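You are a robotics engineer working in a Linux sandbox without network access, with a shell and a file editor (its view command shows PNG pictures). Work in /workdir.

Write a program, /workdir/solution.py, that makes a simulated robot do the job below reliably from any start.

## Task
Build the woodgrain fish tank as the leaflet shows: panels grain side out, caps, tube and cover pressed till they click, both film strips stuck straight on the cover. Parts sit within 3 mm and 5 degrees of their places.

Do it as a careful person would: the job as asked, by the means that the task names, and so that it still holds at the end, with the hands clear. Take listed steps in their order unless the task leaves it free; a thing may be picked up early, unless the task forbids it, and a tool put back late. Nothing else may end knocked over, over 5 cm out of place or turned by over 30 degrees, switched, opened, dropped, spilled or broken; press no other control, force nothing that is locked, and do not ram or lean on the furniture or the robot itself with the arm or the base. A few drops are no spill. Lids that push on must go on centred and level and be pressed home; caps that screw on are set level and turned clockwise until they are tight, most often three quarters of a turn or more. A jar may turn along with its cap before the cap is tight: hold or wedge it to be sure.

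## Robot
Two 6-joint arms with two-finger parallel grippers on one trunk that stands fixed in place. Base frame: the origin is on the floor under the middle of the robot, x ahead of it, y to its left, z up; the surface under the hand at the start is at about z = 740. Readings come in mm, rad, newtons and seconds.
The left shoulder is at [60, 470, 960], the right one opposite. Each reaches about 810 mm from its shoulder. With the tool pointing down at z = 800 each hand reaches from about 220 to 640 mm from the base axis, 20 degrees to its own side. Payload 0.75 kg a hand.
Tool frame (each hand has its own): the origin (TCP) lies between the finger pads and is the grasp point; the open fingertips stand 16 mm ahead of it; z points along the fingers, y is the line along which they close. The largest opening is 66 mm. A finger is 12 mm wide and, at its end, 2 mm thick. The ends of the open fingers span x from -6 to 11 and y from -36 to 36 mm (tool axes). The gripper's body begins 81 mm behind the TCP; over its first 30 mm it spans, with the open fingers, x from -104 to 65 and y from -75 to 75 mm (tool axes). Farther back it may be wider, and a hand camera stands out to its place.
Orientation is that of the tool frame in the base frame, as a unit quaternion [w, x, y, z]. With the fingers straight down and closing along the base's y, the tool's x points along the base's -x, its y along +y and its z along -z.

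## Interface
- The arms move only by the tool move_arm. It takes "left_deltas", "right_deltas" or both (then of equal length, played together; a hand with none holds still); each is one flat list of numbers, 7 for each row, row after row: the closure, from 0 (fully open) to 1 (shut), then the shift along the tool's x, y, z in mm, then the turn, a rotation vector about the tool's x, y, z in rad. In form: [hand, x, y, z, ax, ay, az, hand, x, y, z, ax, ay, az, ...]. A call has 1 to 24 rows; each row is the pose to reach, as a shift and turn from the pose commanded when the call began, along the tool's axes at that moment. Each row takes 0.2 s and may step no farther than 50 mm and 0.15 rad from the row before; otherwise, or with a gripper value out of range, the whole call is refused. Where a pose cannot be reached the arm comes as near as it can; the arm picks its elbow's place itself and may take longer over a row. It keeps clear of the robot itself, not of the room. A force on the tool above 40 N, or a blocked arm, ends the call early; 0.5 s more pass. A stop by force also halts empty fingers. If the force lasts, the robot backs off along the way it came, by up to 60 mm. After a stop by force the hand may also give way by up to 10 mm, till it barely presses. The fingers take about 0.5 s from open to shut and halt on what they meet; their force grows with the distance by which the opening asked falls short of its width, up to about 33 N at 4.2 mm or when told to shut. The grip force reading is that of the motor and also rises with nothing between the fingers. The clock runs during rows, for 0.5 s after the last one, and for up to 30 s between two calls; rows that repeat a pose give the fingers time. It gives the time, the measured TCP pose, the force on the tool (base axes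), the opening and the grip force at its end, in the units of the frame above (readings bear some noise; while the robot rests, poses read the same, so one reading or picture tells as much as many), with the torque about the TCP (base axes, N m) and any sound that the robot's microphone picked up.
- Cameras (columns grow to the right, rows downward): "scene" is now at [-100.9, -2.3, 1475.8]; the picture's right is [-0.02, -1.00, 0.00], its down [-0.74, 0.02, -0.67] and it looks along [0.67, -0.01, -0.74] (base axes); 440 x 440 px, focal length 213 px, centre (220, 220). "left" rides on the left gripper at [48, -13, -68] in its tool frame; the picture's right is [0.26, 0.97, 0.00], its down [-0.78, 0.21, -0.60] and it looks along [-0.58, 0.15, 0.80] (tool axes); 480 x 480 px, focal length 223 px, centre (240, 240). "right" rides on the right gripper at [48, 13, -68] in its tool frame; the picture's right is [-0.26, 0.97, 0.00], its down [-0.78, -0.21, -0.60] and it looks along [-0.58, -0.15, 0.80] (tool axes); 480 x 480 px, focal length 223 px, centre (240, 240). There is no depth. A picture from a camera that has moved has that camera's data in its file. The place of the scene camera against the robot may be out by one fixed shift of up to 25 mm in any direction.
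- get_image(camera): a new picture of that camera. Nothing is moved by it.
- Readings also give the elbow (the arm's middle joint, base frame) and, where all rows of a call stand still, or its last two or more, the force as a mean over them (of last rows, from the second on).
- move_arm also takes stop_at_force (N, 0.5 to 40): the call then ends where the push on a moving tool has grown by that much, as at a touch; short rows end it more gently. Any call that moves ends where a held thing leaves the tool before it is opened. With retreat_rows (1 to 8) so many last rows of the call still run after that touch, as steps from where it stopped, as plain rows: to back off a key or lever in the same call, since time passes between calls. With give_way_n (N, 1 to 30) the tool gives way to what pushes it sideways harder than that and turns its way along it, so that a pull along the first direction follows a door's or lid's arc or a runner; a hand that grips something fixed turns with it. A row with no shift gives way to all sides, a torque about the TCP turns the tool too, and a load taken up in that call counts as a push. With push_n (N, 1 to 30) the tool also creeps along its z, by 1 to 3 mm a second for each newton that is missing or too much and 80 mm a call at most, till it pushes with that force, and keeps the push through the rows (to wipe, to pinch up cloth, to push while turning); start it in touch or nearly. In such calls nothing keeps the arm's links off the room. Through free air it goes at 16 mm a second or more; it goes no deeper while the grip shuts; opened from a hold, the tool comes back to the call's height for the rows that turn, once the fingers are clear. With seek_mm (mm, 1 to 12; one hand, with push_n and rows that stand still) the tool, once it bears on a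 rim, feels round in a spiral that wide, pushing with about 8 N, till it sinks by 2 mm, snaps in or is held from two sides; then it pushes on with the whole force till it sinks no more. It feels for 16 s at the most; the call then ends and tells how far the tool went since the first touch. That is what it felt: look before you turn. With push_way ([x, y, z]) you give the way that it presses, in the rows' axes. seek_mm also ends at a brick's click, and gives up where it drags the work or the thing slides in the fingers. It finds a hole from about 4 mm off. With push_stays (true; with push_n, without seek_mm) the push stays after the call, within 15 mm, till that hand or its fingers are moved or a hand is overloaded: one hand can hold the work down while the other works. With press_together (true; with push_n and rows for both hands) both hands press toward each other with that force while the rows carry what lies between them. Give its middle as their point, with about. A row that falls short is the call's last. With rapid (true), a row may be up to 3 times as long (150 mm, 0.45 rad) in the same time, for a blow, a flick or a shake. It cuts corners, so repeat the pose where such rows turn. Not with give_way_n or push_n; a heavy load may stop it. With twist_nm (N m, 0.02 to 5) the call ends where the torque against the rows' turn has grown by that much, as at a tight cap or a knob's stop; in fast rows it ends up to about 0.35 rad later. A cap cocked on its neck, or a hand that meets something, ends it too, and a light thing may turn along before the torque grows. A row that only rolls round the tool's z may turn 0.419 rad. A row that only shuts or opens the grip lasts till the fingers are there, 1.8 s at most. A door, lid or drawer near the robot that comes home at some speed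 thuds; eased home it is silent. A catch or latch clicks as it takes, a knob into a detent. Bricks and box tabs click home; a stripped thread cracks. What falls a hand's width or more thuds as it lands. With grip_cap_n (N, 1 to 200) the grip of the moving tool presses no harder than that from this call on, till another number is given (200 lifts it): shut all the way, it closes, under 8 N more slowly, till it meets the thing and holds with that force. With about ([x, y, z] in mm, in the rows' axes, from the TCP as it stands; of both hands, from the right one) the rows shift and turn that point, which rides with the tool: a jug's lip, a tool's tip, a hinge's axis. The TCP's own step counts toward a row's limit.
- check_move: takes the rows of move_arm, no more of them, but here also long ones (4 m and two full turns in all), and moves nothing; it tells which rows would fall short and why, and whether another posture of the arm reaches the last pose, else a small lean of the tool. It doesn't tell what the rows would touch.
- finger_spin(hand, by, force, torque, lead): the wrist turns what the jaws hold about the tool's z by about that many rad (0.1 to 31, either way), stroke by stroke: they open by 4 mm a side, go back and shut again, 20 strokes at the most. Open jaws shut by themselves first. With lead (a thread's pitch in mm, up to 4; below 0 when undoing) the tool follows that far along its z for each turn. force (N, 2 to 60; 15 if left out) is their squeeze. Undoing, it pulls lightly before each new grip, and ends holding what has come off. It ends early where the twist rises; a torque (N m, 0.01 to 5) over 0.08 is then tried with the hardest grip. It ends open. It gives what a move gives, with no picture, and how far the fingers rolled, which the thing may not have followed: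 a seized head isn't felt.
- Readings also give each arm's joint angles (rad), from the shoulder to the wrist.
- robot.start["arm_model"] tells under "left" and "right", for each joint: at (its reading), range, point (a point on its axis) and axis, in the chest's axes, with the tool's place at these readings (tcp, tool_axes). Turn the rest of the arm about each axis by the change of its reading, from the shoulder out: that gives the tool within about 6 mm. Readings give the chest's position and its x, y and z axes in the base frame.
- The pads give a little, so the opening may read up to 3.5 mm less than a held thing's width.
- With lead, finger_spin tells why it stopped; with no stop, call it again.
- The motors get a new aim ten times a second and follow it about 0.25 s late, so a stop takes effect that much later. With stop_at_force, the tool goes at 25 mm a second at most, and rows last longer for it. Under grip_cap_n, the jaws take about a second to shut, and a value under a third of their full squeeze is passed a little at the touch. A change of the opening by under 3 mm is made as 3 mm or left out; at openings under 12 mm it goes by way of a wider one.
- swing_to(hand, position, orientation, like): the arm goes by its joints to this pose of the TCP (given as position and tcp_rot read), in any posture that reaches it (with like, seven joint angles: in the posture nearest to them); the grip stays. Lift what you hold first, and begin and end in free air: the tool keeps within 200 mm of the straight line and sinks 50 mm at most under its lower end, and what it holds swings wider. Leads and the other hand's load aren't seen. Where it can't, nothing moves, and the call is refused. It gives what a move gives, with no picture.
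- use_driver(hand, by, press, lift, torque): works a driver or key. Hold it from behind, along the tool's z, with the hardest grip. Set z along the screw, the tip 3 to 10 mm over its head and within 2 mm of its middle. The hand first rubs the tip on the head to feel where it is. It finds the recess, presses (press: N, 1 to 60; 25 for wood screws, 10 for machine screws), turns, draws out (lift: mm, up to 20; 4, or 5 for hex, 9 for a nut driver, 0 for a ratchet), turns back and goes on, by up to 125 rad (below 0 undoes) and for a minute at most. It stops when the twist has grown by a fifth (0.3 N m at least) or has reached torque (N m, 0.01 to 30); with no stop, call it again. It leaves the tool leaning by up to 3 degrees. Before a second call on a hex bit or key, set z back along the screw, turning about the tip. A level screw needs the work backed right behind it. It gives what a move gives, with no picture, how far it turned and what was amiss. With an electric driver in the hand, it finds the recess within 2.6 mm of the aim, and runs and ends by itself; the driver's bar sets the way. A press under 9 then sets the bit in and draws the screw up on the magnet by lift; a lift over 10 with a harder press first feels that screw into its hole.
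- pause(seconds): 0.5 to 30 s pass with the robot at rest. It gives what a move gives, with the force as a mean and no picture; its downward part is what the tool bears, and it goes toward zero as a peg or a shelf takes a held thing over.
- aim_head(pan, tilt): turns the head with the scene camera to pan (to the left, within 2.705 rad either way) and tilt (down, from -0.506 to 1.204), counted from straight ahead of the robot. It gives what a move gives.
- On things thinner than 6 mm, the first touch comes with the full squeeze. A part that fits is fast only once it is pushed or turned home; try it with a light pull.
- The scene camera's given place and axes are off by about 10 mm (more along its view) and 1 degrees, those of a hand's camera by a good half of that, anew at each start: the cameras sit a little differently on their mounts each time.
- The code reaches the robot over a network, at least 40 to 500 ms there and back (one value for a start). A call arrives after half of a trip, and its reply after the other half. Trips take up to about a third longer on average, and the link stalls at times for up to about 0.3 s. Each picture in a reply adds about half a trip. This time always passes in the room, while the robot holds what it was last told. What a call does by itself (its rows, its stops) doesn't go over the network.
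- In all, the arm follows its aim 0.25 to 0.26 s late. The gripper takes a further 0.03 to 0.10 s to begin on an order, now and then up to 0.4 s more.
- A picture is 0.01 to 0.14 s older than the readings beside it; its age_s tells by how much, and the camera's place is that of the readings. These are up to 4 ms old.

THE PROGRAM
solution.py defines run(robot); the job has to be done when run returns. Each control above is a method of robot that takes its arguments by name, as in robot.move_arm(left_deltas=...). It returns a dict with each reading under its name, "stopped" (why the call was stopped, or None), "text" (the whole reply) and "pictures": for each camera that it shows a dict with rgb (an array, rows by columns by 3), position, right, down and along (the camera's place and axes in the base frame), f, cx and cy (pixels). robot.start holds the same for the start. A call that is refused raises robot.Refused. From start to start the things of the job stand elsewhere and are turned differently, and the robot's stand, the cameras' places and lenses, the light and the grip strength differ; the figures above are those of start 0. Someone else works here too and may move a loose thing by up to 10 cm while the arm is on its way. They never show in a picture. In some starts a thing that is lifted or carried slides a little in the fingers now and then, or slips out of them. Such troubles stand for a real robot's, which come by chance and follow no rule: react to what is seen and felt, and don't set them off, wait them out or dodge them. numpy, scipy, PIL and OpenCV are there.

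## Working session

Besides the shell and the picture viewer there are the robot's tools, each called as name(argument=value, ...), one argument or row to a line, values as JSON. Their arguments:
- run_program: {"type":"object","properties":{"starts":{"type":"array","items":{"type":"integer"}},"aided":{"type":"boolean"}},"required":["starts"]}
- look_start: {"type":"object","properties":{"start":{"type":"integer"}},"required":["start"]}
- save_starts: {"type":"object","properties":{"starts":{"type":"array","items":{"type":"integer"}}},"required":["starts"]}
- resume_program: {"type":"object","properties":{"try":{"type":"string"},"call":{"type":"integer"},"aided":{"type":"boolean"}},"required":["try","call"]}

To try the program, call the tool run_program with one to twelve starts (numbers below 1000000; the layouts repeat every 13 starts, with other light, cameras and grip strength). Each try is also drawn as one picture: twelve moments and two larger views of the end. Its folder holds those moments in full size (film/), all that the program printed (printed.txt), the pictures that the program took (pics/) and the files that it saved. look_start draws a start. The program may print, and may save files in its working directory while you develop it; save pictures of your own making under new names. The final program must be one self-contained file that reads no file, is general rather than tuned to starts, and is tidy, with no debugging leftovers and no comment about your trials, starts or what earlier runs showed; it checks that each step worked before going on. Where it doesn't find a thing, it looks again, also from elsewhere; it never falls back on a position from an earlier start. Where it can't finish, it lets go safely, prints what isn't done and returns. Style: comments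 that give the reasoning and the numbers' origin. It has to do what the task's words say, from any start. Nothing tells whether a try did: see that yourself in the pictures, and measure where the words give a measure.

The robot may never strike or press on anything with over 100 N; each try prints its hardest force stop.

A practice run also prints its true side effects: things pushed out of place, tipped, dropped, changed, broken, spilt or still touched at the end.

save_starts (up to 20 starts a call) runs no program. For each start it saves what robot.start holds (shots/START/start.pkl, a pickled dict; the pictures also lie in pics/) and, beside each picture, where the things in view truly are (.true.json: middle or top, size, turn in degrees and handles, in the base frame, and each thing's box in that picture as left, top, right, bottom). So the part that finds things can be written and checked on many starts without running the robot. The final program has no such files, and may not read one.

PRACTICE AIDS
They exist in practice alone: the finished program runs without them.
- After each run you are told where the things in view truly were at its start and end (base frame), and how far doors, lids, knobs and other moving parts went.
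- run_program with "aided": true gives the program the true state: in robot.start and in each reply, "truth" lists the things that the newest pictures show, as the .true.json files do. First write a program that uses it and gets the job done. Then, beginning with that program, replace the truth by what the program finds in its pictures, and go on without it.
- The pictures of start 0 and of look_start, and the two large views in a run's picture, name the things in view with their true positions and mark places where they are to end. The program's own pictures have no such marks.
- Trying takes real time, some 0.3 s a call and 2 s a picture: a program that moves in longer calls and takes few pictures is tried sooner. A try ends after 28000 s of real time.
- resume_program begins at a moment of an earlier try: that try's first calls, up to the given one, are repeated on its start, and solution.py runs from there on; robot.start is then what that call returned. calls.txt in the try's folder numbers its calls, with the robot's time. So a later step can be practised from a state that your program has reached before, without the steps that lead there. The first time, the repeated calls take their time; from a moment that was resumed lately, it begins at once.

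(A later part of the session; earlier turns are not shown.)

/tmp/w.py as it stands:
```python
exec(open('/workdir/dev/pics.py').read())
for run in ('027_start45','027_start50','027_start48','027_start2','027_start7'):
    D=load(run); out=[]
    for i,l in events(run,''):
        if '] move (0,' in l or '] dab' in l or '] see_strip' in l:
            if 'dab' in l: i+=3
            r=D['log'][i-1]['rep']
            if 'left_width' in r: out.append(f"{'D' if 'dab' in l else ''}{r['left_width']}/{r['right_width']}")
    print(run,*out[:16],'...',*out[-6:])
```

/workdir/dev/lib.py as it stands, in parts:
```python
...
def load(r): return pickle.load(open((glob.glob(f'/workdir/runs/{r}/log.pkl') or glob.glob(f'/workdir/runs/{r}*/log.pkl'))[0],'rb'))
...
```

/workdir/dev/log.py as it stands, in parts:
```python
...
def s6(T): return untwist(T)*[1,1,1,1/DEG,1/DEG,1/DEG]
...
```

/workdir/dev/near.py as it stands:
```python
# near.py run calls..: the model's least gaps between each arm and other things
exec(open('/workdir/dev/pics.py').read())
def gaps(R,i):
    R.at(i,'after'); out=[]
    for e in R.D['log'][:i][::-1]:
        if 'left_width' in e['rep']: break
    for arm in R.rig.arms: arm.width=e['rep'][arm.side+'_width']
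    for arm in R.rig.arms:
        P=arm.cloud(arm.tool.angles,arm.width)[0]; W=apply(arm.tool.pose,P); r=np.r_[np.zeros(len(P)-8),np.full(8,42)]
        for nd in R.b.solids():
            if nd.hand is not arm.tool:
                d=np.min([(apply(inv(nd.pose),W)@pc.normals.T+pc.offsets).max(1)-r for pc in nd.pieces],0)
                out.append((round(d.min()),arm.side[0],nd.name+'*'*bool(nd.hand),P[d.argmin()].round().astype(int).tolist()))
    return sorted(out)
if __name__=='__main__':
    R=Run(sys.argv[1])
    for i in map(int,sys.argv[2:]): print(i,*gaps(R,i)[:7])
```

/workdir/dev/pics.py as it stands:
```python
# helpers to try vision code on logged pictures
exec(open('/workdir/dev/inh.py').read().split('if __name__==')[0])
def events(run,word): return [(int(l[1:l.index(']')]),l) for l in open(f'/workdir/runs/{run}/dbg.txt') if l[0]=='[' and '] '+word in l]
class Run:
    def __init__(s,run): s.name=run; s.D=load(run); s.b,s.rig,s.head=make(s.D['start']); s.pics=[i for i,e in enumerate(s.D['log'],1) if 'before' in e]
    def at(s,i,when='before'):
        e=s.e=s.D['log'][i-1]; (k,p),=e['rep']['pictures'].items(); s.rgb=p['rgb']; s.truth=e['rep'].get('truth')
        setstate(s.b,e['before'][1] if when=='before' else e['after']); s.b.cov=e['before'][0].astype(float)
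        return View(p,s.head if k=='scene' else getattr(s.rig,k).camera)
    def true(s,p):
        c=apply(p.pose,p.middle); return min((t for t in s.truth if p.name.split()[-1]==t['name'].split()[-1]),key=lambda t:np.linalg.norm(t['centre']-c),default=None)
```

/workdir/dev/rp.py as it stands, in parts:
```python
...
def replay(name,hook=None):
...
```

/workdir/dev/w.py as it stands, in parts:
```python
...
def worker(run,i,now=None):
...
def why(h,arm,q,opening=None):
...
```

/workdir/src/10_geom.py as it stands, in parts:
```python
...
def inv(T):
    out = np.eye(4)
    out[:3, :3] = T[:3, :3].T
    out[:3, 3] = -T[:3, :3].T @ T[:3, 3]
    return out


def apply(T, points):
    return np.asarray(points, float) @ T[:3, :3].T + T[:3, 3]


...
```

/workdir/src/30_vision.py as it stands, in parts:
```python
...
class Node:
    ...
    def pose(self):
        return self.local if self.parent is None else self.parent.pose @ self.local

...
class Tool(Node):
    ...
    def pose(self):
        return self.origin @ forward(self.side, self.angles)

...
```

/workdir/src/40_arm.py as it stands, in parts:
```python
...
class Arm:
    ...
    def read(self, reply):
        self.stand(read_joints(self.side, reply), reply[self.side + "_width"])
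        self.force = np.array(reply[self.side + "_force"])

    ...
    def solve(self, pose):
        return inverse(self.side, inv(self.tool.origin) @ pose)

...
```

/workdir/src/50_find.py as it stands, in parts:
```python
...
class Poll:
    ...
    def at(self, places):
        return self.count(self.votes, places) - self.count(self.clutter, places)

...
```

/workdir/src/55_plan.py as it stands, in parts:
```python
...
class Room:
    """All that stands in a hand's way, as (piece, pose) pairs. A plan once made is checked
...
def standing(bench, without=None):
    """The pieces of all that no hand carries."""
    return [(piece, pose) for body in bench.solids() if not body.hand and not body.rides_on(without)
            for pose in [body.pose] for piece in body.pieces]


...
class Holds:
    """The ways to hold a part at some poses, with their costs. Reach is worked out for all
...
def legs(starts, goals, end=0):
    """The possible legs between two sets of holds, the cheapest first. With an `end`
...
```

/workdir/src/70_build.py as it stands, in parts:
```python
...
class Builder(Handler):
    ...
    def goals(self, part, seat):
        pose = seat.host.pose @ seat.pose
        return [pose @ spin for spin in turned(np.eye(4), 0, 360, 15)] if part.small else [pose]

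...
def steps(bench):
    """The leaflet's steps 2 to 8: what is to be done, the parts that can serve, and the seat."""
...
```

```bash
cd /workdir; n=$(grep -n "===== .*advance" runs/043_start162/dbg.txt | tail -1 | cut -d: -f1); tail -n +$n runs/043_start162/dbg.txt | head -90 | cut -c1-190; python dev/fs.py 043; grep -c TROUBLE runs/043*/dbg.txt
```

```text
[199] ===== 6 advance cap clock None
[199] plan_route cap  
[199] plan_route cap  
[199] plan_route cap  
[199] plan_route cap left 1.6 at [-0.  1. 20.] dir [ 0.2 -0.6 -0.8] to [591.  83. 799.] 
[199] pick cap left
[203]   look l 0.93/245
[207] clasp True width 14.2 off [ 1.7  0.  -0.3 -0.   0.4 -0. ] 
[209]   look l 0.91/226 tube 0.56/16 cap* 0.77/31
[209] plan_route cap left 0.4 at [ 0. -0. 21.] dir [ 0.2 -0.6 -0.8] to [592.  84. 799.] 
[209] insert left
[211]   look l 0.98/290 cap* 0.29/7
[213]   look r 0.98/520 finger* 0.67/9 cap* 1.00/4
[215]   look l 0.98/304 cap* 0.74/19
[216]   look r 0.96/499 finger* 0.54/13 cap* 1.00/4
[218]   look r 0.96/490 finger* 0.67/12 short panel 0.62/29 cap* 1.00/3
[218] height 8.5 at [-1.  -0.2  8.4 -0.2 -0.   0.3] +-1.2 
[219] push 4 tip [592.4  84.1 813.7] force [ 2.3 -2.7  5.7] 6s
[220] push 6 tip [592.1  84.1 813.7] force [0.6 1.5 6.5] 2s
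[220] height 3.1 at [-0.5  2.2  3.   0.8  0.1  0.2] +-1.2 
[221]   look r 0.97/477 short panel 0.63/27 cap* 1.00/1
[221] height 3.1 at [-1.1  1.1  3.   0.9  0.1  0.1] +-1.4 
[222] push 3 tip [591.9  84.2 813.9] force [-0.2  2.5  4.5] 3s
[223] push 8 tip [591.9  84.2 813.7] force [ 4.6 -2.9  9. ] 2s
[224] push 12 tip [591.9  84.2 813.6] force [ 4.3 -3.4 12.4] 2s
[225] push 16 tip [591.8  84.3 813.5] force [ 1.6 -1.2 14.5] 
[226] push 20 tip [591.7  84.3 813.2] force [ 4.5 -1.9 16.6] 2s
[227] push 24 tip [591.6  84.6 813. ] force [ 6.9 -5.  19.5] 2s
[228]   look r 0.97/486 cap* 1.00/2
[228] height 2.9 at [-1.   1.   2.7  1.3  0.4  0.1] +-1.5 
[229] push 0.15 tip [591.5  84.8 813. ] force [-1.5  2.8  0.9] 3s
[232]   look r 0.99/505
[232] SEATED [ 0.1  0.   0.7  0.   0.1 -0. ]
[232] press_home cap
[236]   look l 0.99/420
[242] push 3 tip [586.6  86.7 823.3] force [-0.5 -0.1  5.5] 
[243] push 8 tip [586.6  86.7 823. ] force [-1.9  0.8 10.2] 
[244] push 12 tip [585.   87.2 821.8] force [-0.8  0.4 12. ] 
[245] push 16 tip [585.3  87.  821.6] force [ 2.3 -0.5 19.7] 
[246] push 20 tip [585.1  87.1 821.5] force [ 1.8 -1.4 22.3] 
[247] push 24 tip [585.1  87.1 821.4] force [-0.1 -1.1 22.9] 
[248] push 28 tip [584.9  87.4 821.3] force [ 3.6 -3.  26.9] 
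[249] push 32 tip [584.9  87.3 821.2] force [ 6.7 -5.4 31.2] 
[250] push 36 tip [584.7  87.5 821. ] force [ 5.5 -6.1 34.3] 
[251] push 0.15 tip [586.   87.1 824.5] force [-8.4  6.2  0.7] 
[253]   look l 0.98/268
[253] TROUBLE the cap won't click
[254] plan_route cap left 0.7 at [ 0.  0. 20.] dir [-0.1 -0.5 -0.9] to [591.  85. 799.] 
[254] pick cap left
[257]   look l 0.94/381
[262] clasp True width 14.8 off [-0.   0.   0.6  0.  -0.3  0. ] 
[264]   look l 0.80/361 plinth 0.38/100 cap* 0.77/30
[264] plan_route cap left 0.3 at [-0. -0. 20.] dir [-0.1 -0.5 -0.9] to [590.  86. 805.] 
[264] insert left
[266]   look l 0.70/375 plinth 0.23/99 long panel 0.60/50 cap* 0.70/20
[268]   look r 0.91/306 plinth 0.53/38 cap* 1.00/2
[269]   >> stopped in row 6 (left hand): the arm was blocked; the commanded pose is now the measured one | 
[269] TROUBLE stopped on the way
[270]   >> stopped in row 5 (left hand): the arm was blocked; the commanded pose is now the measured one | 
[271] plan_route cap left 0.3 at [ 0. -0. 20.] dir [-0.1 -0.5 -0.9] to [592.  93. 818.] 
[271] insert left
[272]   >> stopped in row 5 (left hand): the arm was blocked; the commanded pose is now the measured one | 
[272] TROUBLE stopped on the way
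[273]   >> stopped in row 5 (left hand): the arm was blocked; the commanded pose is now the measured one | 
[273] plan_route cap left 0.3 at [ 0. -0. 20.] dir [-0.1 -0.5 -0.9] to [592.  93. 818.] 
[273] insert left
[274]   >> stopped in row 4 (left hand): the arm was blocked; the commanded pose is now the measured one | 
[274] TROUBLE stopped on the way
[275]   >> stopped in row 5 (left hand): the arm was blocked; the commanded pose is now the measured one | 
[275] plan_route cap left 0.3 at [ 0. -0. 20.] dir [-0.1 -0.5 -0.9] to [592.  93. 818.] 
[275] insert left
[276]   >> stopped in row 5 (left hand): the arm was blocked; the commanded pose is now the measured one | 
[276] TROUBLE stopped on the way
[277]   >> stopped in row 6 (left hand): the arm was blocked; the commanded pose is now the measured one | 
[277] plan_route cap left 0.3 at [ 0. -0. 20.] dir [-0.1 -0.5 -0.9] to [592.  93. 818.] 
[277] insert left
[278]   >> stopped in row 5 (left hand): the arm was blocked; the commanded pose is now the measured one | 
[278] TROUBLE stopped on the way
[279]   >> stopped in row 5 (left hand): the arm was blocked; the commanded pose is now the measured one | 
[279] plan_route cap left 0.3 at [ 0. -0. 20.] dir [-0.1 -0.5 -0.9] to [592.  93. 818.] 
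[279] insert left
[280]   >> stopped in row 5 (left hand): the arm was blocked; the commanded pose is now the measured one | 
[280] TROUBLE stopped on the way
[281]   >> stopped in row 5 (left hand): the arm was blocked; the commanded pose is now the measured one | 
[281] TROUBLE stopped on the way
[281] checkpoint
[281] ===== 7 retire  clock 685.1
[281] put_aside left
[281] plan_route cap left 0.1 at [ 0. -0. 20.] dir [-0.1 -0.5 -0.9] to [371. 201. 751.] 
[281] set_down left
043_start152 [ 2.  -0.5  0.5] 1 [-0.  -0.4 -0.5] 1 seen 1.5,-0.2 -0.3,-0.6
043_start156 [-1.   0.   0.5] 0 [ 0.   0.  -0.5] 0 seen -0.4,-0.2 0.2,-0.
043_start157 [-1.   0.8 -0.5] 0 [-0.7  0.3  0.2] 0 seen -0.7,0.3 -0.,0.9
043_start158 [ 1.   0.6 -0.5] 0 [-2.1 -0.3  0.2] 0 seen 1.,0.7 -1.6,-0.3
043_start159 [ 2.  -0.2 -0.5] 0 [-0.7  0.3  0.2] 0 seen 1.8,-1. -0.,0.3
043_start160 [-0.   0.2  0.5] 1 [ 0.7 -1.3  0.2] 0 seen -0.3,1. 0.5,-1.6
043_start161 [-0.   0.4 -0.5] 0 [-1.4 -1.6 -0.5] 0 seen -0.6,0.5 -2.1,-1.2
043_start163 [-0.  -0.6 -0.5] 0 [-0.7 -0.1  0.2] 0 seen -0.4,-0.1 -0.9,-0.2
043_start164 [ 1.  -0.4 -0.5] 1 [ 1.5  2.6 -0.6] 1 seen 1.1,-1. 0.9,1.9
043_start165 [-0.   0.2  0.5] 0 [ 0.7 -2.3  0.2] 0 seen 0.5,0.2 0.3,-2.7
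runs/043_start152/dbg.txt:1
runs/043_start156/dbg.txt:0
runs/043_start157/dbg.txt:1
runs/043_start158/dbg.txt:1
runs/043_start159/dbg.txt:1
runs/043_start160/dbg.txt:0
runs/043_start161/dbg.txt:1
runs/043_start162/dbg.txt:15
runs/043_start163/dbg.txt:2
runs/043_start164/dbg.txt:3
runs/043_start165/dbg.txt:0
runs/043_start166/dbg.txt:8
```

```bash
cd /workdir && cat > /tmp/t.py <<'EOF'
exec(open('/workdir/dev/replay.py').read())
D=load('043_start162')
for i in range(214,270):
    e=D['log'][i-1]; T=e['rep'].get('truth')
    if e['name']=='get_image' and T:
        c=[t for t in T if 'cap' in t['name'] and t['centre'][2]>790]; p=[t for t in T if 'plinth' in t['name']]
        print(i,[(t['centre'],t['tilt'],t['yaw']) for t in c+p])
    elif 'heard' in e['rep']['text']: print(i,e['rep']['text'][-100:])
print(D['log'][226]['rep']['text']); print([t for t in D['log'][227]['rep']['truth'] if 'cap' in t['name']][:1])
EOF
python /tmp/t.py; grep TROUBLE runs/043_start1{52,57,58,59,61,63,64,66}/dbg.txt | cut -c9-120; ls runs/043_start166; tail -5 runs/043_start166/dbg.txt | cut -c1-200
```

```text
215 [([594.0, 81.0, 819.0], 1, -72.0), ([521.0, -22.0, 777.0], 0, -93.0)]
216 [([594.0, 81.0, 820.0], 1, -72.0), ([521.0, -22.0, 777.0], 0, -93.0)]
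218 [([596.0, 81.0, 814.0], 2, -72.0), ([522.0, -22.0, 777.0], 0, -93.0)]
221 [([594.0, 82.0, 808.0], 1, -72.0), ([521.0, -21.0, 777.0], 0, -93.0)]
228 [([594.0, 83.0, 807.0], 1, -72.0), ([521.0, -21.0, 777.0], 0, -93.0)]
232 [([593.0, 83.0, 807.0], 0, -72.0), ([521.0, -21.0, 777.0], 0, -93.0)]
236 [([593.0, 83.0, 807.0], 0, -72.0), ([521.0, -21.0, 777.0], 0, -93.0)]
253 [([594.0, 83.0, 807.0], 0, -72.0), ([521.0, -21.0, 777.0], 0, -93.0)]
257 [([594.0, 83.0, 807.0], 0, -72.0), ([521.0, -21.0, 777.0], 0, -93.0)]
264 [([587.0, 87.0, 819.0], 2, -71.0), ([518.0, -18.0, 783.0], 3, -91.0)]
266 [([589.0, 82.0, 834.0], 5, -69.0), ([520.0, -20.0, 791.0], 6, -92.0)]
268 [([589.0, 82.0, 837.0], 5, -65.0), ([520.0, -20.0, 792.0], 7, -92.0)]
clock: 587.2
left_position: [590.8, 86.9, 819.8]
left_tcp_rot: [0.307, -0.015, 0.951, -0.038]
left_force: [6.9, -5.0, 19.5]
left_mean force: [6.6, -4.53, 19.31]
left_ft_torque: [-0.05, -0.18, -0.02]
left_width: 14.2
left_gripper_force: 32.8
left_joint angles: [0.73, 0.932, 0.0, 1.011, -0.534, 0.738, 1.077]
left_elbow: [266.0, 286.1, 1091.0]
right_position: [501.4, -72.5, 924.9]
right_tcp_rot: [0.18, -0.224, 0.901, 0.324]
right_force: [-0.1, -0.6, 1.0]
right_mean force: [-0.49, -0.6, 0.34]
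right_ft_torque: [0.06, 0.03, 0.0]
right_width: 65.8
right_gripper_force: 0.0
right_joint angles: [0.578, 0.55, 0.0, 1.414, 0.77, 0.721, -0.387]
right_elbow: [234.1, -356.9, 1185.1]
left joints allow a turn about the tool's z of: [4.014, -1.92]
chest position: [-0.2, -0.2, 960.1]
chest axes: [[1.0, 0.0, 0.0003], [0.0, 1.0, 0.0001], [-0.0003, -0.0001, 1.0]]
head pan, tilt: [-0.12, 0.918]
[{'name': 'corner cap', 'centre': [594.0, 83.0, 807.0], 'size': [16.0, 16.0, 19.0], 'yaw': -72.0, 'tilt': 1, 'foot_top_z': [798.0, 817.0]}]
_start152/dbg.txt:[265] TROUBLE the cap needed a closer look
_start157/dbg.txt:[51] TROUBLE stopped on the way
_start158/dbg.txt:[384] TROUBLE the tube has turned in the fingers
_start159/dbg.txt:[73] TROUBLE the long panel won't go home
_start161/dbg.txt:[274] TROUBLE the cap needed a closer look
_start163/dbg.txt:[172] TROUBLE the cap needed a closer look
_start163/dbg.txt:[467] TROUBLE the tube won't go home
_start164/dbg.txt:[266] TROUBLE the cap needed a closer look
_start164/dbg.txt:[328] TROUBLE stopped on the way
_start164/dbg.txt:[409] TROUBLE the tube won't go home
_start166/dbg.txt:[64] TROUBLE stopped on the way
_start166/dbg.txt:[165] TROUBLE no hand can take it there
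_start166/dbg.txt:[168] TROUBLE no hand can take it there
_start166/dbg.txt:[168] TROUBLE no hand can take it there
_start166/dbg.txt:[168] TROUBLE no hand can take it there
_start166/dbg.txt:[168] TROUBLE no hand can take it there
_start166/dbg.txt:[168] TROUBLE no hand can take it there
_start166/dbg.txt:[168] TROUBLE no hand can take it there
ck122.pkl
ck165.pkl
ck168.pkl
ck29.pkl
ck55.pkl
dbg.txt
log.pkl
pics
printed.txt
solution.py
[168] TROUBLE no hand can take it there
[168] checkpoint
[168] ===== 5 retire  clock 484.7
[168] checkpoint
[168] ===== 6 retire  clock 484.7
```

```bash
cd /workdir && cat > /tmp/t.py <<'EOF'
exec(open('/workdir/dev/replay.py').read())
D=load('043_start162')
print(repr(D['log'][227]['rep']['text'][:600]), list(D['log'][227]['rep']))
import collections
C=collections.Counter()
for f in sorted(glob.glob('/workdir/runs/04[23]*/log.pkl')):
    D=pickle.load(open(f,'rb'))
    for i,e in enumerate(D['log']):
        for l in e['rep'].get('text','').split('\n'):
            if 'heard' in l:
                C[e['name'],l[:40]]+=1
                if e['name']=='get_image': print(f,i+1,l)
print(C)
EOF
python /tmp/t.py; sed -n '/^\[55\]/,$p' runs/043_start166/dbg.txt | grep -v "look . 0.[89][0-9]/[0-9]*$" | head -70 | cut -c1-190; cat runs/043_start166/printed.txt
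```

```text
'taken' ['stopped', 'text', 'taken', 'truth', 'pictures']
Counter({('move_arm', 'heard: snap'): 91})
[55] shift_plinth [ 30.5 -13.9   0.2] 62s
[55] checkpoint
[55] ===== 2 advance long panel clock None
[55] plan_route long panel left 1.9 at [  0. -58.  37.] dir [ 0.   0.3 -1. ] to [543.  35. 758.] 
[55] plan_route long panel left 4.8 at [  0. -71.  36.] dir [ 0.   0.1 -1. ] to [543.  35. 758.] 
[55] pick long panel left
[58]   look l 0.95/596 finger* 0.62/26
[63] clasp True width 2.7 off [-1.   0.  -0.3  0.  -0.1  0. ] 
[64]   >> stopped in row 6 (left hand): the held thing left the tool; the commanded pose is now the measured one | 
[64] TROUBLE stopped on the way
[67] search
[76]   look r 0.98/884 short panel 0.56/9
[78]   look r 0.98/630 short panel 0.38/8
[79] find long panel False [-51. 280.  69.   0.  -4.  -0.] 116s
[83]   look l 1.00/596
[85]   look l 1.00/525
[94]   look r 0.97/434 cover 0.69/26
[96]   look r 1.00/329
[97] find long panel True [-85. 276.  20. 128.  -1. 126.] 48s
[97] plan_route long panel  
[97] plan_route long panel left 4.8 at [  0. -71.  36.] dir [ 0.   0.1 -1. ] to [542.  35. 757.] 
[97] pick long panel left
[100]   look l 0.84/528 tank 0.61/122
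[102] clasp True width 2.7 off [-1.3  0.  -0.   0.  -0.3  0. ] 2s
[104]   look l 0.77/355 finger* 0.55/42 tank 0.62/106 long panel* 0.85/53
[104] plan_route long panel left 2.6 at [  0. -73.  36.] dir [-0.   0.1 -1. ] to [542.  35. 757.] 
[104] insert left
[107]   look l 0.87/259 finger* 0.12/17 long panel* 0.64/33
[109]   look r 0.95/343 long panel* 1.00/85
[111]   look l 0.90/281 finger* 0.18/17 long panel* 0.78/51
[112]   look r 0.93/330 long panel* 0.97/73 long panel 0.59/22
[115]   look r 0.92/322 finger* 0.67/12 long panel* 1.00/52 long panel 0.65/17
[115] height 16.6 at [ 0.7 -1.6 15.6 -0.6 -0.2 -0. ] +-1.5 
[117] push 3 tip [538.5 115.3 783.2] force [ 6.7 -3.8 11.6] 
[118]   look r 0.90/315 finger* 0.36/14 long panel* 1.00/44 long panel 0.63/19
[118] height 0.6 at [ 0.4 -2.1 -0.3 -0.5  0.6  0.1] +-1.9 
[119] push 0.15 tip [538.  115.2 782.7] force [ 8.9 -5.7  7.9] 2s
[122]   look r 0.93/337 long panel 0.65/20
[122] SEATED [ 0.4 -0.  -0.1 -0.   0.1 -0. ]
[122] checkpoint
[122] ===== 3 advance long panel clock None
[122] plan_route long panel  
[122] plan_route long panel left 3.0 at [16. 86. 20.] dir [-1.  -0.1  0. ] to [380. -80. 950.] + right 0.3 at [  0. -22.  34.] dir [ 0.   0.4 -0.9] to [405.  35. 757.] 15s
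[122] pick long panel left
[127]   look l 0.97/390 short panel 0.65/17
[133] clasp True width 38.8 off [-1.   0.  -2.9  0.  -0.2  0. ] 2s
[135]   look l 0.92/306 long panel* 0.82/89
[135] plan_route long panel  
[135] plan_route long panel left 1.5 at [12. 88. 20.] dir [-1.  -0.1 -0. ] to [380. -80. 950.] + right 0.3 at [  0. -22.  34.] dir [ 0.   0.4 -0.9] to [405.  35. 757.] 19s
[135] hand_over
[139]   look r 0.98/768 finger* 0.60/20 long panel* 0.99/113
[144] clasp True width 2.7 off [-0.2  0.  -1.9  0.  -0.2  0. ] 
[147] plan_route long panel right 0.2 at [  0. -21.  32.] dir [ 0.   0.4 -0.9] to [405.  35. 758.] 
[147] insert right
[150]   look r 0.92/293 finger* 0.36/14 long panel* 1.00/43
[153]   look l 0.93/579 finger* 0.25/20 long panel* 0.99/152
[155]   look r 0.92/224 finger* 0.42/12 long panel* 1.00/67
[156]   look l 0.95/572 finger* 0.21/19 long panel* 1.00/147
[158]   look l 0.94/527 finger* 0.44/18 long panel* 0.99/137
[158] height 24.7 at [ 0.3 -0.9 23.9 -0.5 -0.1 -0.1] +-0.8 
[160] push 3 tip [405.5  21.6 779. ] force [2.3 1.4 7.9] 2s
[161]   look l 0.93/489 finger* 0.29/17 long panel* 0.99/124
[161] height 0.2 at [-0.1 -0.6 -0.  -0.1 -0.  -0.2] +-1.1 
[162] push 0.15 tip [405.3  21.7 779. ] force [-3.4 -4.6  0.1] 2s
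[165] SEATED [ 0.1 -0.  -0.1 -0.  -0.2 -0. ]
[165] checkpoint
[165] ===== 4 advance short panel clock None
[165] best_station [ 28.7 -13.2   1. ] -> None 636s
[165] TROUBLE no hand can take it there
[168] best_station [ 28.7 -13.2   1. ] -> None 432s
Gave up: no hand can take it there. Not done: the right panel, the left panel, the back left cap, the back right cap, the front left cap, the front right cap, making room for the film, the tank, the hood, the tube, the cover, laying the film strip on the top, pressing the film strip on the top, laying the film strip on the slope, pressing the film strip on the slope.
calls 168 pics 50 real 3664 in calls 390
```

```bash
cd /workdir && cat > /tmp/t.py <<'EOF'
exec(open('/workdir/dev/w.py').read())
h=worker('043_start166',165); b=h.bench
for p in b.panels: 
    print(p.name,p.found,p.seated,p.parent.name,s6(inv(b.board.pose)@p.pose),apply(p.pose,p.middle))
print([ (t['name'],t['centre'],t['yaw'],t['tilt']) for t in h.R.D['log'][95]['rep']['truth']+h.R.D['log'][84]['rep']['truth']+h.R.D['log'][164]['rep']['truth'] if 'panel' in t['name']])
for p in b.panels[2:]: p.seated=True
seat=[s for n,ps,s in steps(b) if 'right panel' in n][0]
for p in b.panels[:2]:
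    hands,room=[(arm,g) for arm in h.rig.arms for g in p.grasps],Room(standing(b,p))
    here,there=Holds(p,hands,[p.pose],room),Holds(p,hands,h.goals(p,seat),room)
    print(len(list(legs(here,here))),len(list(legs(there,there))),np.isfinite(there.strains).sum())
    for k in np.argsort(there.strains[0])[:5]:
        arm,g=hands[k]; print(arm.side,g.pose[:3,3],g.pose[:3,2],why(h,arm,arm.solve(there.poses[0]@g.pose),g.opening))
print([(p.name,p.found,apply(p.pose,p.middle).round()) for p in b.parts])
EOF
python /tmp/t.py; grep -h "won't click" runs/*/dbg.txt | wc -l;  grep -l "won't click" runs/*/dbg.txt; grep -c "press_home" runs/0{37,38,40,41,42,43}*/dbg.txt | grep -v ":0"
```

```text
short panel True False rack [-126.7  281.1    8.    -0.     0.4   -0.3] [318.7 331.3 778.6]
short panel True False rack [-126.8  281.1    7.3    0.2    0.3   -0.4] [318.5 331.3 777.9]
long panel True True plinth [-38.7 -14.5   7.4  -0.   -0.2   1. ] [405.4  35.4 777.7]
long panel True True plinth [  95.7  -12.     7.6    0.7   -0.1 -179. ] [539.7  37.4 777.9]
[('long woodgrain panel', [379.0, 325.0, 769.0], -91.0, 90), ('long woodgrain panel', [432.0, 330.0, 777.0], -90.0, 4), ('short woodgrain panel', [319.0, 330.0, 777.0], -90.0, 0), ('short woodgrain panel', [355.0, 330.0, 777.0], -90.0, 10), ('wooden panel stand', [376.0, 330.0, 758.0], -90.0, 0), ('long woodgrain panel', [379.0, 325.0, 769.0], -91.0, 90), ('long woodgrain panel', [432.0, 330.0, 777.0], -90.0, 4), ('short woodgrain panel', [319.0, 330.0, 777.0], -90.0, 0), ('short woodgrain panel', [355.0, 330.0, 777.0], -90.0, 10), ('long woodgrain panel', [406.0, 36.0, 777.0], 91.0, 180), ('long woodgrain panel', [539.0, 38.0, 777.0], 91.0, 0), ('short woodgrain panel', [318.0, 331.0, 777.0], -91.0, 0), ('short woodgrain panel', [354.0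, 331.0, 777.0], -90.0, 10)]
0 79 259
right [ 0.   7.3 33.6] [ 0.  -0.4 -0.9] [(20.0, 'long panel', [-20, -30, -41]), (21.0, 'plinth', [0, -8, 14]), (28.4, 'board', [0, -8, 14])]
right [ 0.  21.5 34.1] [ 0.  -0.3 -1. ] [(17.0, 'plinth', [-11, -8, -17]), (17.0, 'long panel', [-16, -26, -31]), (28.4, 'board', [0, -8, 14])]
right [ 0.   6.5 34.1] [ 0.  -0.3 -1. ] [(21.0, 'plinth', [0, -8, 14]), (25.1, 'long panel', [-20, -30, -41]), (28.4, 'board', [0, -8, 14])]
right [ 0.  -1.2 37.3] [ 0.  -0.4 -0.9] [(19.0, 'plinth', [65, 2, -63]), (22.3, 'long panel', [26, 37, -42]), (28.4, 'board', [10, 8, 14])]
right [ 0.  12.6 36.6] [ 0.  -0.3 -1. ] [(21.0, 'plinth', [10, -8, 14]), (21.6, 'long panel', [20, 33, -36]), (28.4, 'board', [10, 8, 14])]
0 79 259
right [ 0.   7.3 33.6] [ 0.  -0.4 -0.9] [(20.0, 'long panel', [-20, -30, -41]), (21.0, 'plinth', [0, -8, 14]), (28.4, 'board', [0, -8, 14])]
right [ 0.  21.5 34.1] [ 0.  -0.3 -1. ] [(17.0, 'plinth', [-11, -8, -17]), (17.0, 'long panel', [-16, -26, -31]), (28.4, 'board', [0, -8, 14])]
right [ 0.   6.5 34.1] [ 0.  -0.3 -1. ] [(21.0, 'plinth', [0, -8, 14]), (25.1, 'long panel', [-20, -30, -41]), (28.4, 'board', [0, -8, 14])]
right [ 0.  -1.2 37.3] [ 0.  -0.4 -0.9] [(19.0, 'plinth', [65, 2, -63]), (22.3, 'long panel', [26, 37, -42]), (28.4, 'board', [10, 8, 14])]
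right [ 0.  12.6 36.6] [ 0.  -0.3 -1. ] [(21.0, 'plinth', [10, -8, 14]), (21.6, 'long panel', [20, 33, -36]), (28.4, 'board', [10, 8, 14])]
[('leaflet', True, array([769.,  87., 874.])), ('plinth', True, array([473.,  36., 778.])), ('hood', True, array([ 588., -253.,  766.])), ('cover', True, array([ 415., -250.,  765.])), ('tank', True, array([538., 320., 809.])), ('long panel', True, array([540.,  37., 778.])), ('long panel', True, array([405.,  35., 778.])), ('short panel', True, array([319., 331., 778.])), ('short panel', True, array([319., 331., 779.])), ('film strip', True, array([309.,  51., 773.])), ('film strip', True, array([364.,  51., 773.])), ('tube', True, array([ 333., -250.,  769.])), ('cap', True, array([ 425., -113.,  760.])), ('cap', True, array([ 524., -124.,  760.])), ('cap', True, array([ 470., -126.,  760.])), ('cap', True, array([ 285., -157.,  760.]))]
30
runs/029_start47/dbg.txt
runs/029_start49/dbg.txt
runs/029_start52/dbg.txt
runs/029_start53/dbg.txt
runs/029_start54/dbg.txt
runs/032_start55/dbg.txt
runs/032_start56/dbg.txt
runs/032_start58/dbg.txt
runs/032_start60/dbg.txt
runs/033_start57/dbg.txt
runs/034_start68/dbg.txt
runs/035_start104/dbg.txt
runs/035_start93/dbg.txt
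runs/035_start95/dbg.txt
runs/035_start96/dbg.txt
runs/040_start142/dbg.txt
runs/043_start162/dbg.txt
runs/037_start110/dbg.txt:1
runs/037_start113/dbg.txt:1
runs/038_start118/dbg.txt:1
runs/040_start142/dbg.txt:2
runs/042_start150/dbg.txt:1
runs/042_start151/dbg.txt:1
runs/042_start153/dbg.txt:2
runs/043_start161/dbg.txt:1
runs/043_start162/dbg.txt:1
runs/043_start165/dbg.txt:1
```

```bash
cd /workdir && cat > /tmp/t.py <<'EOF'
exec(open('/workdir/dev/w.py').read())
R=Run('043_start166')
last=None
for i in R.pics:
    if i<55 or i>125: continue
    R.at(i,'after'); s=[(round(apply(p.pose,p.middle)[0]),p.found) for p in R.b.panels[:2]]
    if s!=last: print(i,s)
    last=s
EOF
python /tmp/t.py; for f in 040_start142 035_start104 035_start93 035_start95 035_start96 034_start68; do echo "== $f"; grep -B22 -A14 -m1 "won't click" runs/$f/dbg.txt | grep -v "push \(8\|12\|16\|20\|28\|32\) \|look" | cut -c1-130; done; cat src/50_find.py | sed -n 95,241p
```

```text
55 [(319, True), (357, True)]
68 [(320, True), (356, True)]
71 [(320, True), (354, True)]
76 [(320, True), (355, True)]
81 [(320, True), (354, True)]
83 [(320, True), (323, True)]
104 [(319, True), (322, True)]
== 040_start142
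[567] push 24 tip [558.1 -43.3 900.3] force [ 8.6  7.4 24.4] 
[569] height 4.4 at [ 0.5 -0.5  3.9  0.3 -0.5 -0.2] +-2.9 
[570] push 0.15 tip [557.9 -43.2 900.2] force [-4.  -1.1  1.6] 2s
[573] SEATED [ 0.5  0.   1.7 -1.   0.   0.1]
[573] press_home tube
[584] push 3 tip [559.6 -11.8 915.8] force [ 7.4  3.8 11.7] 
[589] push 24 tip [558.8 -13.1 915.6] force [11.2  8.4 24.7] 
[592] push 36 tip [558.4 -14.  915.4] force [ 3.5  3.8 30.1] 
[593] push 0.15 tip [558.6 -14.  915.6] force [ 0.5 -0.9  4.2] 2s
[594]   >> stopped in row 3 (right hand): the held thing left the tool; the commanded pose is now the measured one | 
[596] TROUBLE the tube won't click
[598] plan_route tube right 1.1 at [-2. -9.  6.] dir [ 0.2  0.6 -0.8] to [558. -15. 894.] 
[598] pick tube right
[606] clasp True width 14.3 off [-0.8  0.  -0.2 -0.  -0.1  0. ] 
[608] plan_route tube right 0.5 at [-1. -8.  7.] dir [ 0.2  0.6 -0.8] to [558. -14. 894.] 
[608] insert right
[618] height 14.2 at [-0.1  2.2 12.   1.8  0.1  0.3] +-2.1 
[620] push 3 tip [559.3 -11.4 898.4] force [ 5.8  4.3 10.9] 
== 035_start104
[260] push 3 tip [402.1  96.  813.1] force [-0.8 -1.6  4. ] 
[264] height 2.1 at [-0.8 -0.1  1.9 -1.4 -0.6 -0.4] +-1.4 
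[265] push 0.15 tip [402.1  95.6 813.4] force [-2.8 -3.9 -0.2] 
[268] SEATED [ 0.2  0.4  0.4 -0.3  0.4  0. ]
[268] press_home cap
[275] push 3 tip [402.9  94.9 823.4] force [ 2.5 -1.4  5.6] 
[280] push 24 tip [401.2  94.9 821.4] force [-2.7  0.1 22.3] 
[283] push 36 tip [401.   95.2 821.2] force [ 2.4 -3.7 32.5] 
[284] push 0.15 tip [402.   93.9 823.3] force [-1.2  1.2  5.5] 
[286] TROUBLE the cap won't click
[287] plan_route cap left 0.1 at [-1.  0. 19.] dir [ 0.1 -0.  -1. ] to [403.  95. 800.] 
[287] pick cap left
[294] clasp True width 14.5 off [1.2 0.  0.2 0.  0.2 0. ] 
[296] plan_route cap left 0.0 at [-0. -0. 18.] dir [ 0.1 -0.  -1. ] to [403.  95. 800.] 
[296] insert left
[306] height 2.3 at [-0.7 -0.5  2.2 -0.1  0.4 -0.1] +-0.9 
[307] push 3 tip [401.9  94.2 809.5] force [-0.4  0.6  5. ] 
== 035_start93
[294] push 3 tip [397.4 146.6 810. ] force [-0.8 -0.4  6.6] 
[298] height 1.6 at [-1.5 -0.1  1.4  1.3  0.9  0.7] +-1.6 
[299] push 0.15 tip [397.3 146.4 810. ] force [-1.5  0.4  2.7] 
[302] SEATED [-0.1  0.3  0.6 -0.2  0.1 -0. ]
[302] press_home cap
[311] push 3 tip [398.2 144.9 821.5] force [-1.9  3.1  5.2] 
[316] push 24 tip [398.2 146.1 819.8] force [ 1.5 -0.1 24.2] 
[319] push 36 tip [397.8 146.4 819.7] force [ 1.3 -0.8 32. ] 
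[320] push 0.15 tip [398.6 145.7 821. ] force [ 1.2 -2.1  6.6] 
[322] TROUBLE the cap won't click
[323] plan_route cap left 0.0 at [ 0.  0. 18.] dir [ 0.  0. -1.] to [398. 145. 796.] 
[323] pick cap left
[329] clasp True width 14.7 off [ 0.5  0.  -0.5 -0.  -0.2  0. ] 
[331] plan_route cap left 0.0 at [ 1.  0. 17.] dir [ 0.  0. -1.] to [398. 145. 796.] 
[331] insert left
[340] height 2.3 at [-0.3 -1.4  2.3 -0.1 -0.1 -0.1] +-1.1 
[341] push 3 tip [396.6 144.9 806. ] force [ 5.1 -4.7  9.6] 3s
== 035_start95
[244] height 4.5 at [ 0.1  0.4  4.4 -0.8  0.1  0.1] +-1.0 
[245] push 3 tip [539.3 -35.3 811.7] force [4.8 3.3 2.3] 
[249] height 1.6 at [ 0.  -0.2  1.4 -1.1  0.5 -0.2] +-1.2 
[250] push 0.15 tip [539.8 -35.  811.6] force [-0.2 -0.8  1.9] 
[253] SEATED [ 0.3  0.2  0.7 -0.1  0.2  0. ]
[253] press_home cap
[263] push 3 tip [536.  -40.2 820.5] force [5.  4.1 9.2] 
[268] push 24 tip [534.  -42.2 819.4] force [ 7.2  5.7 20.6] 
[271] push 0.15 tip [534.4 -42.4 820.9] force [-0.5  0.1  3.2] 
[273] TROUBLE the cap won't click
[274] plan_route cap right 0.6 at [ 1. -4. 19.] dir [-0.1  0.5 -0.9] to [539. -36. 798.] 
[274] pick cap right
[282] clasp True width 14.3 off [-2.1  0.  -0.5 -0.  -0.2 -0. ] 
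[284] plan_route cap right 0.3 at [ 1. -6. 18.] dir [-0.1  0.5 -0.9] to [539. -36. 798.] 
[284] insert right
[293] height 1.9 at [-0.4  1.3  1.9 -0.2  0.  -0.1] +-1.1 
[294] push 3 tip [538.1 -36.5 809.5] force [ 0.1 -0.5  6.5] 2s
== 035_start96
[229] push 3 tip [536.6  -8.1 810.5] force [4.6 3.2 9. ] 
[233] height 2.4 at [-0.5 -0.1  2.4 -0.   0.1 -0. ] +-1.2 
[234] push 0.15 tip [536.1  -8.7 810.7] force [3.4 3.4 4.4] 2s
[237] SEATED [ 0.2 -0.4  1.   0.4 -0.1 -0. ]
[237] press_home cap
[246] push 3 tip [531.7 -13.1 820.5] force [0.6 1.  5.1] 
[251] push 24 tip [529.8 -14.9 819.4] force [ 5.2  5.  22.6] 
[254] push 36 tip [529.4 -14.4 819.1] force [ 2.7  2.3 28.7] 
[255] push 0.15 tip [530.4 -13.9 820.9] force [-0.4 -1.1  3.9] 
[257] TROUBLE the cap won't click
[258] plan_route cap right 0.8 at [-4. -1. 19.] dir [ 0.5  0.1 -0.9] to [536.  -8. 798.] 
[258] pick cap right
[266] clasp True width 14.3 off [ 0.5  0.   0.7 -0.  -0.1 -0. ] 
[268] plan_route cap right 0.4 at [-4. -1. 20.] dir [ 0.5  0.1 -0.9] to [536.  -8. 797.] 
[268] insert right
[277] height 2.0 at [ 0.5 -0.4  2.  -0.2  0.5  0.3] +-1.1 
[278] push 3 tip [536.4  -8.7 811.4] force [-0.5 -0.3  6.3] 2s
== 034_start68
[359] push 3 tip [449.9 116.2 811.8] force [4.5 7.7 9.3] 
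[363] height 2.4 at [-0.5 -0.9  2.3 -0.6 -0.  -0.4] +-1.8 
[364] push 0.15 tip [449.2 115.6 811.6] force [6.2 7.8 4.6] 
[367] SEATED [ 0.4 -0.4  1.   0.2  0.  -0. ]
[367] press_home cap
[376] push 3 tip [451.2 116.5 822.9] force [-0.4  1.7  6.8] 
[381] push 24 tip [449.7 116.6 821.2] force [-1.1 -0.8 23.3] 
[384] push 36 tip [449.6 117.1 820.9] force [ 6.  -6.9 34.8] 
[385] push 0.15 tip [450.4 116.9 823.7] force [-5.7  4.9 -0.1] 
[387] TROUBLE the cap won't click
[388] plan_route cap left 0.1 at [-1.  1. 19.] dir [ 0.1 -0.1 -1. ] to [451. 116. 798.] 
[388] pick cap left
[391] inspect cap left
[399] find cap True [-43. 112.  48.  -0.  -0.   7.] 
[401] plan_route cap left 0.1 at [-1.  1. 19.] dir [ 0.1 -0.1 -1. ] to [451. 116. 798.] 
[401] pick cap left
[408] clasp True width 15.0 off [-0.1  0.  -0.9  0.  -0.2 -0. ] 
class Poll:
    """The votes of all sights on where a part's surface is. Clutter of its colour, like the leaflet's
    foot, was already there when all parts were accounted for; the sights of that time vote against it."""

    def __init__(self, part, sights):
        shown = {body: [piece for piece in body.pieces if not piece.glass] for body in part.group}
        colours = {colour for pieces in shown.values() for piece in pieces for colour in piece.colours.flat} - {COLOUR["unknown"], COLOUR["chrome"]}
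        earlier = [] if part.small else part.world.complete_sights
        self.part, self.votes = part, {sight: sight.votes(colours) for sight in sights}
        self.clutter = {sight: np.maximum(sight.votes(colours), 0) * len(sights) / len(earlier) for sight in earlier}
        self.points = np.vstack([apply(inv(part.pose) @ body.pose, skin(pieces, max(part.radius / 12, 3)))
                                 for body, pieces in shown.items()])
        if part.small:  # its outline is blurred into what lies round it, so only its core counts
            self.points = part.middle + 0.65 * (self.points - part.middle)

    def count(self, ballots, places):
        return sum(sight.gather(votes, places, self.part.radius) for sight, votes in ballots.items())

    def at(self, places):
        return self.count(self.votes, places) - self.count(self.clutter, places)

    def finds_clutter(self, pose):
        now, before = (np.mean(self.count(ballots, apply(pose, self.points))) for ballots in (self.votes, self.clutter))
        return before > 0.4 * max(now, 1)


def likely_poses(poll, last=None):
    """The poses at rest in which the part's surface gathers most votes: for each of the best few places,
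    a list of the ways in which it may lie there. It seldom gets over 10 cm from where it last was."""
    part, points = poll.part, poll.points
    cell = float(np.clip(part.radius / 30, 3, 10))
    x, y = np.meshgrid(np.arange(-190, 430, cell), np.arange(-600, 520, cell), indexing="ij")
    floor = part.world.floor(x, y) if part.small else ground(x, y)

    @functools.lru_cache(None)
    def layer(level):
        return poll.at(np.stack([x, y, floor + level * cell], -1)).astype(np.float32)

    rim = int(1.5 * part.radius / cell) + 2
    totals = np.zeros((len(part.rests), *np.add(x.shape, 2 * rim)), np.float32)
    for rest, total in zip(part.rests, totals):
        for i, j, level in np.rint(apply(rest, points) / cell).astype(int):
            total[rim - i:rim - i + x.shape[0], rim - j:rim - j + x.shape[1]] += layer(level)
    totals = totals[:, rim:-rim, rim:-rim] / len(points)
    best = totals.max(0) - (0 if last is None else np.maximum(np.hypot(x - last[0], y - last[1]) / 100 - 1, 0) / 2)
    for _ in range(4):
        near = np.hypot(x - x.flat[best.argmax()], y - y.flat[best.argmax()]) < 10 + part.radius / 2
        places, scores = np.stack([x[near], y[near], floor[near]], 1), totals[:, near]
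        poses = []
        for k in np.argsort(-scores.max(1)):
            pose = shift(*places[scores[k].argmax()]) @ part.rests[k]
            if scores[k].max() > scores.max() - 0.6 and all(np.trace(pose[:3, :3].T @ other[:3, :3]) < 2.6 for other in poses):
                poses.append(pose)
        yield [settle(part, pose) for pose in poses[:9]]
        best[near] = -np.inf


def tumbled_poses(poll, pose):
    """The likeliest poses near this one for a long part that has fallen on or against something. For each
    way in which it may have rolled, a cloud of guesses is drawn ever tighter round those with most votes."""
    part, options = poll.part, []
    place = shift(*apply(pose, part.middle)) @ turn(2, np.arctan2(-pose[0, 1], pose[1, 1]))
    for end, roll in itertools.product((0, 180), range(0, 360, 15)):
        rolled = turn(2, end * DEG) @ turn(1, roll * DEG) @ shift(*-part.middle)
        points, best = apply(rolled, poll.points[::2]), np.array([[0, 0, 8, 0, 0, 0]] * 10)
        for reach in np.geomspace(15, 1.5, 6):
            jitter = part.world.random.normal(size=(150, 6)) * reach * [1, 1, 0.7, 0.5 * DEG, 0, 0.5 * DEG]
            guesses = np.vstack([best, np.tile(best, (15, 1)) + jitter])
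            scores = poll.at(np.array([apply(place @ twist(guess), points) for guess in guesses])).mean(1)
            best = guesses[np.argsort(-scores)[:10]]
        options.append((scores.max(), place @ twist(best.mean(0)) @ rolled))
    return [pose for _, pose in sorted(options, key=lambda option: -option[0])[:12]]


def fallen_pose(part):
    """Where the part would be if it had dropped straight down from where it last was, as back into its holder."""
    room, pose = Room(standing(part.world, part)), part.pose
    fall = next((z for z in range(0, 400, 2) if not room.admits(shift(z=-z) @ pose, part.skin, -1.5)), 2) - 2
    return inv(part.world.board.pose) @ shift(z=-fall) @ pose


def tally(supports):
    """The share of found edge points among several supports, and their number."""
    shares, counts = np.array([(0, 0), *supports], float).T
    return shares @ counts / max(counts.sum(), 1), counts.sum()


def try_poses(poll, poses):
    """Fits the part's edges from each pose. If the sights bear the best one out, gives the
    evidence for it, the share of its edges that they show, and the filter's state with it."""
    part, results = poll.part, []
    bench, group, saved = part.world, part.group, part.world.save()
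    part.mark(True)
    sigmas = [3, 3, 0.7, 0.5, 0.5, 20] if part.small else [5, 5, 3, 2.5, 2.5, 4]
    for pose in poses:
        bench.restore(saved)
        part.put(bench.board, pose, sigmas, inv(pose) @ shift(*apply(pose, part.middle)))
        views = sorted((sight.view for sight in poll.votes), key=lambda view: -len(bench.marks(view, group).owner))
        for view in views[:4]:
            bench.fit(view, group)
        # Only edges that fit to half a pixel tell similar poses apart; in doubt, a thing rather stands than lies.
        (close, _), (share, count) = (tally(support for view in views[:4] for support in bench.support(view, group, within).values())
                                      for within in (0.55, 1.2))
        results.append((close + 0.05 * pose[2, 2], share, count, bench.save(), views[4:]))
    close, share, count, fitted, unused = max(results, key=lambda result: result[0])
    bench.restore(fitted)
    # The leaflet's pictures can pass for a part, but nothing lies under it.
    leaflet = Room([(piece, shift(z=-20) @ bench.leaflet.pose) for piece in bench.leaflet.pieces])
    result = None
    if share > 0.72 and count > 12 and leaflet.admits(part.pose, part.skin, -5) and not poll.finds_clutter(part.local):
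        for view in unused:
            bench.fit(view, group)
        result = (close - 0.5) * np.sqrt(count), share, bench.save()
    bench.restore(saved)
    part.mark(False)
    return result


def candidates(poll):
    """Lists of poses to try: under where the part last was, wherever its colour shows, and tumbled about there."""
    part = poll.part
    known = not np.allclose(part.local, np.eye(4))
    firsts = [fallen_pose(part)] if known and not part.small else []
    yield from ([pose] for pose in firsts)
    for poses in likely_poses(poll, apply(inv(part.world.board.pose) @ part.pose, part.middle) if known else None):
        firsts.append(poses[0])
        yield poses
    yield from (tumbled_poses(poll, pose) for pose in firsts[:3] if known and not part.small)


def find(part, sights):
    """Takes the pose with most evidence, or the first that leaves no doubt."""
    bench, poll, results = part.world, Poll(part, sights), []
    if part is bench.leaflet:
        # It only has to be kept clear of; its colour places it well enough for that.
        part.put(bench.board, next(likely_poses(poll))[0], np.zeros(6))
        results.append((1, 1, bench.save()))
    else:
        for result in filter(None, (try_poses(poll, poses) for poses in candidates(poll))):
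            results.append(result)
            if result[1] > 0.9:
                break
    part.mark(bool(results))
    if results:
        bench.restore(max(results, key=lambda result: result[0])[2])
        for sight, body in itertools.product(sights, part.group):
            sight.add(body)
```

```bash
cd /workdir && cat > /tmp/t.py <<'EOF'
exec(open('/workdir/dev/replay.py').read())
import re
for f in sorted(glob.glob('/workdir/runs/043*/log.pkl')):
    D=pickle.load(open(f,'rb')); L=open(f[:-7]+'dbg.txt').read().split('\n'); out=[]
    for i,e in enumerate(D['log']):
        if 'heard' in e['rep'].get('text',''):
            pushes=[(int(l[1:l.index(']')]),l.split()[2],float(re.findall(r'[-\d.]+',l.split('tip')[1])[2])) for l in L if '] push' in l]
            P=[p for p in pushes if i-1<p[0]<=i+1]
            j=max(k for k in range(i) if D['log'][k]['name']=='get_image'); T=D['log'][j]['rep']['truth']
            step=[l for l in L if '=====' in l and int(l[1:l.index(']')])<=i][-1].split()[4]
            z=[t['centre'][2] for t in T if t['name'].split()[-1]==step and t['centre'][2]>800]
            out.append(f"{step} z{max(z or [0]):.0f} "+'>'.join(f'{p[1]}N' for p in P)+(f' d{P[-1][2]-P[0][2]:.1f}' if len(P)>1 else ''))
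    print(f.split('/')[-2][-3:],' | '.join(out))
EOF
python /tmp/t.py; python - <<'EOF'
import pickle
D=pickle.load(open('/workdir/runs/043_start162/log.pkl','rb'))
for i in range(218,232):
    e=D['log'][i-1]; r=e['rep']; print(i,e['name'],r.get('clock'),r.get('left_position'),len(e['kw'].get('left_deltas',[]))//7,r.get('left_force'))
for i in (262,263,264,265): r=D['log'][i-1]['rep']; print(i,r.get('left_position'),r.get('left_force'))
EOF
```

```text
152 cap z809 16N>20N d-0.6 | cap z808 20N>24N d-1.0 | cap z808 12N>16N d-0.9 | cap z809 16N>20N d-0.8 | tube z901 3N>8N d-0.1 | cover z897 16N>20N d-0.6
156 cap z809 16N>20N d-1.0 | cap z810 16N>20N d-1.1 | cap z809 20N>24N d-0.7 | cap z809 16N>20N d-1.1 | tube z899 8N>12N d-0.1 | cover z897 20N>24N d-0.9
157 cap z809 12N>16N d-0.9 | cap z808 20N>24N d-0.9 | cap z808 3N>8N d-0.8 | cap z808 12N>16N d-0.6 | tube z896 16N>20N d-0.1 | cover z897 20N>24N d-0.9
158 cap z809 20N>24N d-0.7 | cap z809 8N>12N d-0.8 | cap z809 3N>8N d-1.2 | cap z808 16N>20N d-0.9 | tube z896 12N>16N d-0.1 | cover z897 12N>16N d-0.5
159 cap z809 12N>16N d-0.9 | cap z810 16N>20N d-1.0 | cap z808 3N>8N d-0.9 | cap z808 12N>16N d-0.9 | tube z899 3N | cover z897 16N>20N d-0.5
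160 cap z808 20N>24N d-1.0 | cap z808 8N>12N d-1.0 | cap z808 16N>20N d-0.7 | cap z809 8N>12N d-0.7 | tube z902 12N>16N d-0.1 | cover z897 16N>20N d-0.9
161 cap z809 20N>24N d-0.9 | cap z809 16N>20N d-0.5 | cap z809 3N>8N d-1.1 | cap z808 16N>20N d-0.9 | tube z903 12N>16N d-0.2 | cover z898 6N>4N d-0.7
162 
163 cap z808 8N>12N d-0.7 | cap z810 8N>12N d-0.9 | cap z808 20N>24N d-0.9 | cap z809 20N>24N d-1.0 | tube z902 16N>20N d0.0 | cover z897 16N>20N d-0.4
164 cap z810 20N>24N d-1.3 | cap z809 20N>24N d-1.2 | cap z809 3N>8N d-0.9 | cap z809 8N>12N d-0.8 | tube z903 8N>12N d-0.1 | cover z897 20N>24N d0.0
165 cap z809 8N>12N d-0.9 | cap z808 32N>36N d-1.1 | cap z809 12N>16N d-1.0 | cap z808 20N>24N d-1.1 | tube z903 8N>12N d0.0 | cover z897 12N>16N d-0.8
166 
218 get_image None None 0 None
219 move_arm 577.3 [591.5, 86.3, 820.5] 13 [2.3, -2.7, 5.7]
220 move_arm 578.6 [591.3, 86.3, 820.5] 3 [0.6, 1.5, 6.5]
221 get_image None None 0 None
222 move_arm 580.6 [591.1, 86.5, 820.6] 3 [-0.2, 2.5, 4.5]
223 move_arm 581.9 [591.1, 86.5, 820.4] 3 [4.6, -2.9, 9.0]
224 move_arm 583.2 [591.1, 86.5, 820.3] 3 [4.3, -3.4, 12.4]
225 move_arm 584.6 [591.0, 86.6, 820.2] 3 [1.6, -1.2, 14.5]
226 move_arm 585.9 [591.0, 86.6, 820.0] 3 [4.5, -1.9, 16.6]
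227 move_arm 587.2 [590.8, 86.9, 819.8] 3 [6.9, -5.0, 19.5]
228 get_image None None 0 None
229 move_arm 589.4 [590.6, 87.1, 819.5] 4 [-1.5, 2.8, 0.9]
230 move_arm 590.9 [590.8, 87.1, 819.6] 4 [-1.1, 1.7, -0.7]
231 move_arm 593.0 [590.0, 86.5, 863.0] 7 [-1.5, 2.7, -1.2]
262 [594.2, 87.7, 823.2] [-2.9, 1.3, -0.2]
263 [588.0, 90.5, 835.1] [-0.8, -1.8, -6.5]
264 None None
265 [589.4, 84.9, 850.2] [9.2, -8.0, -5.9]
```

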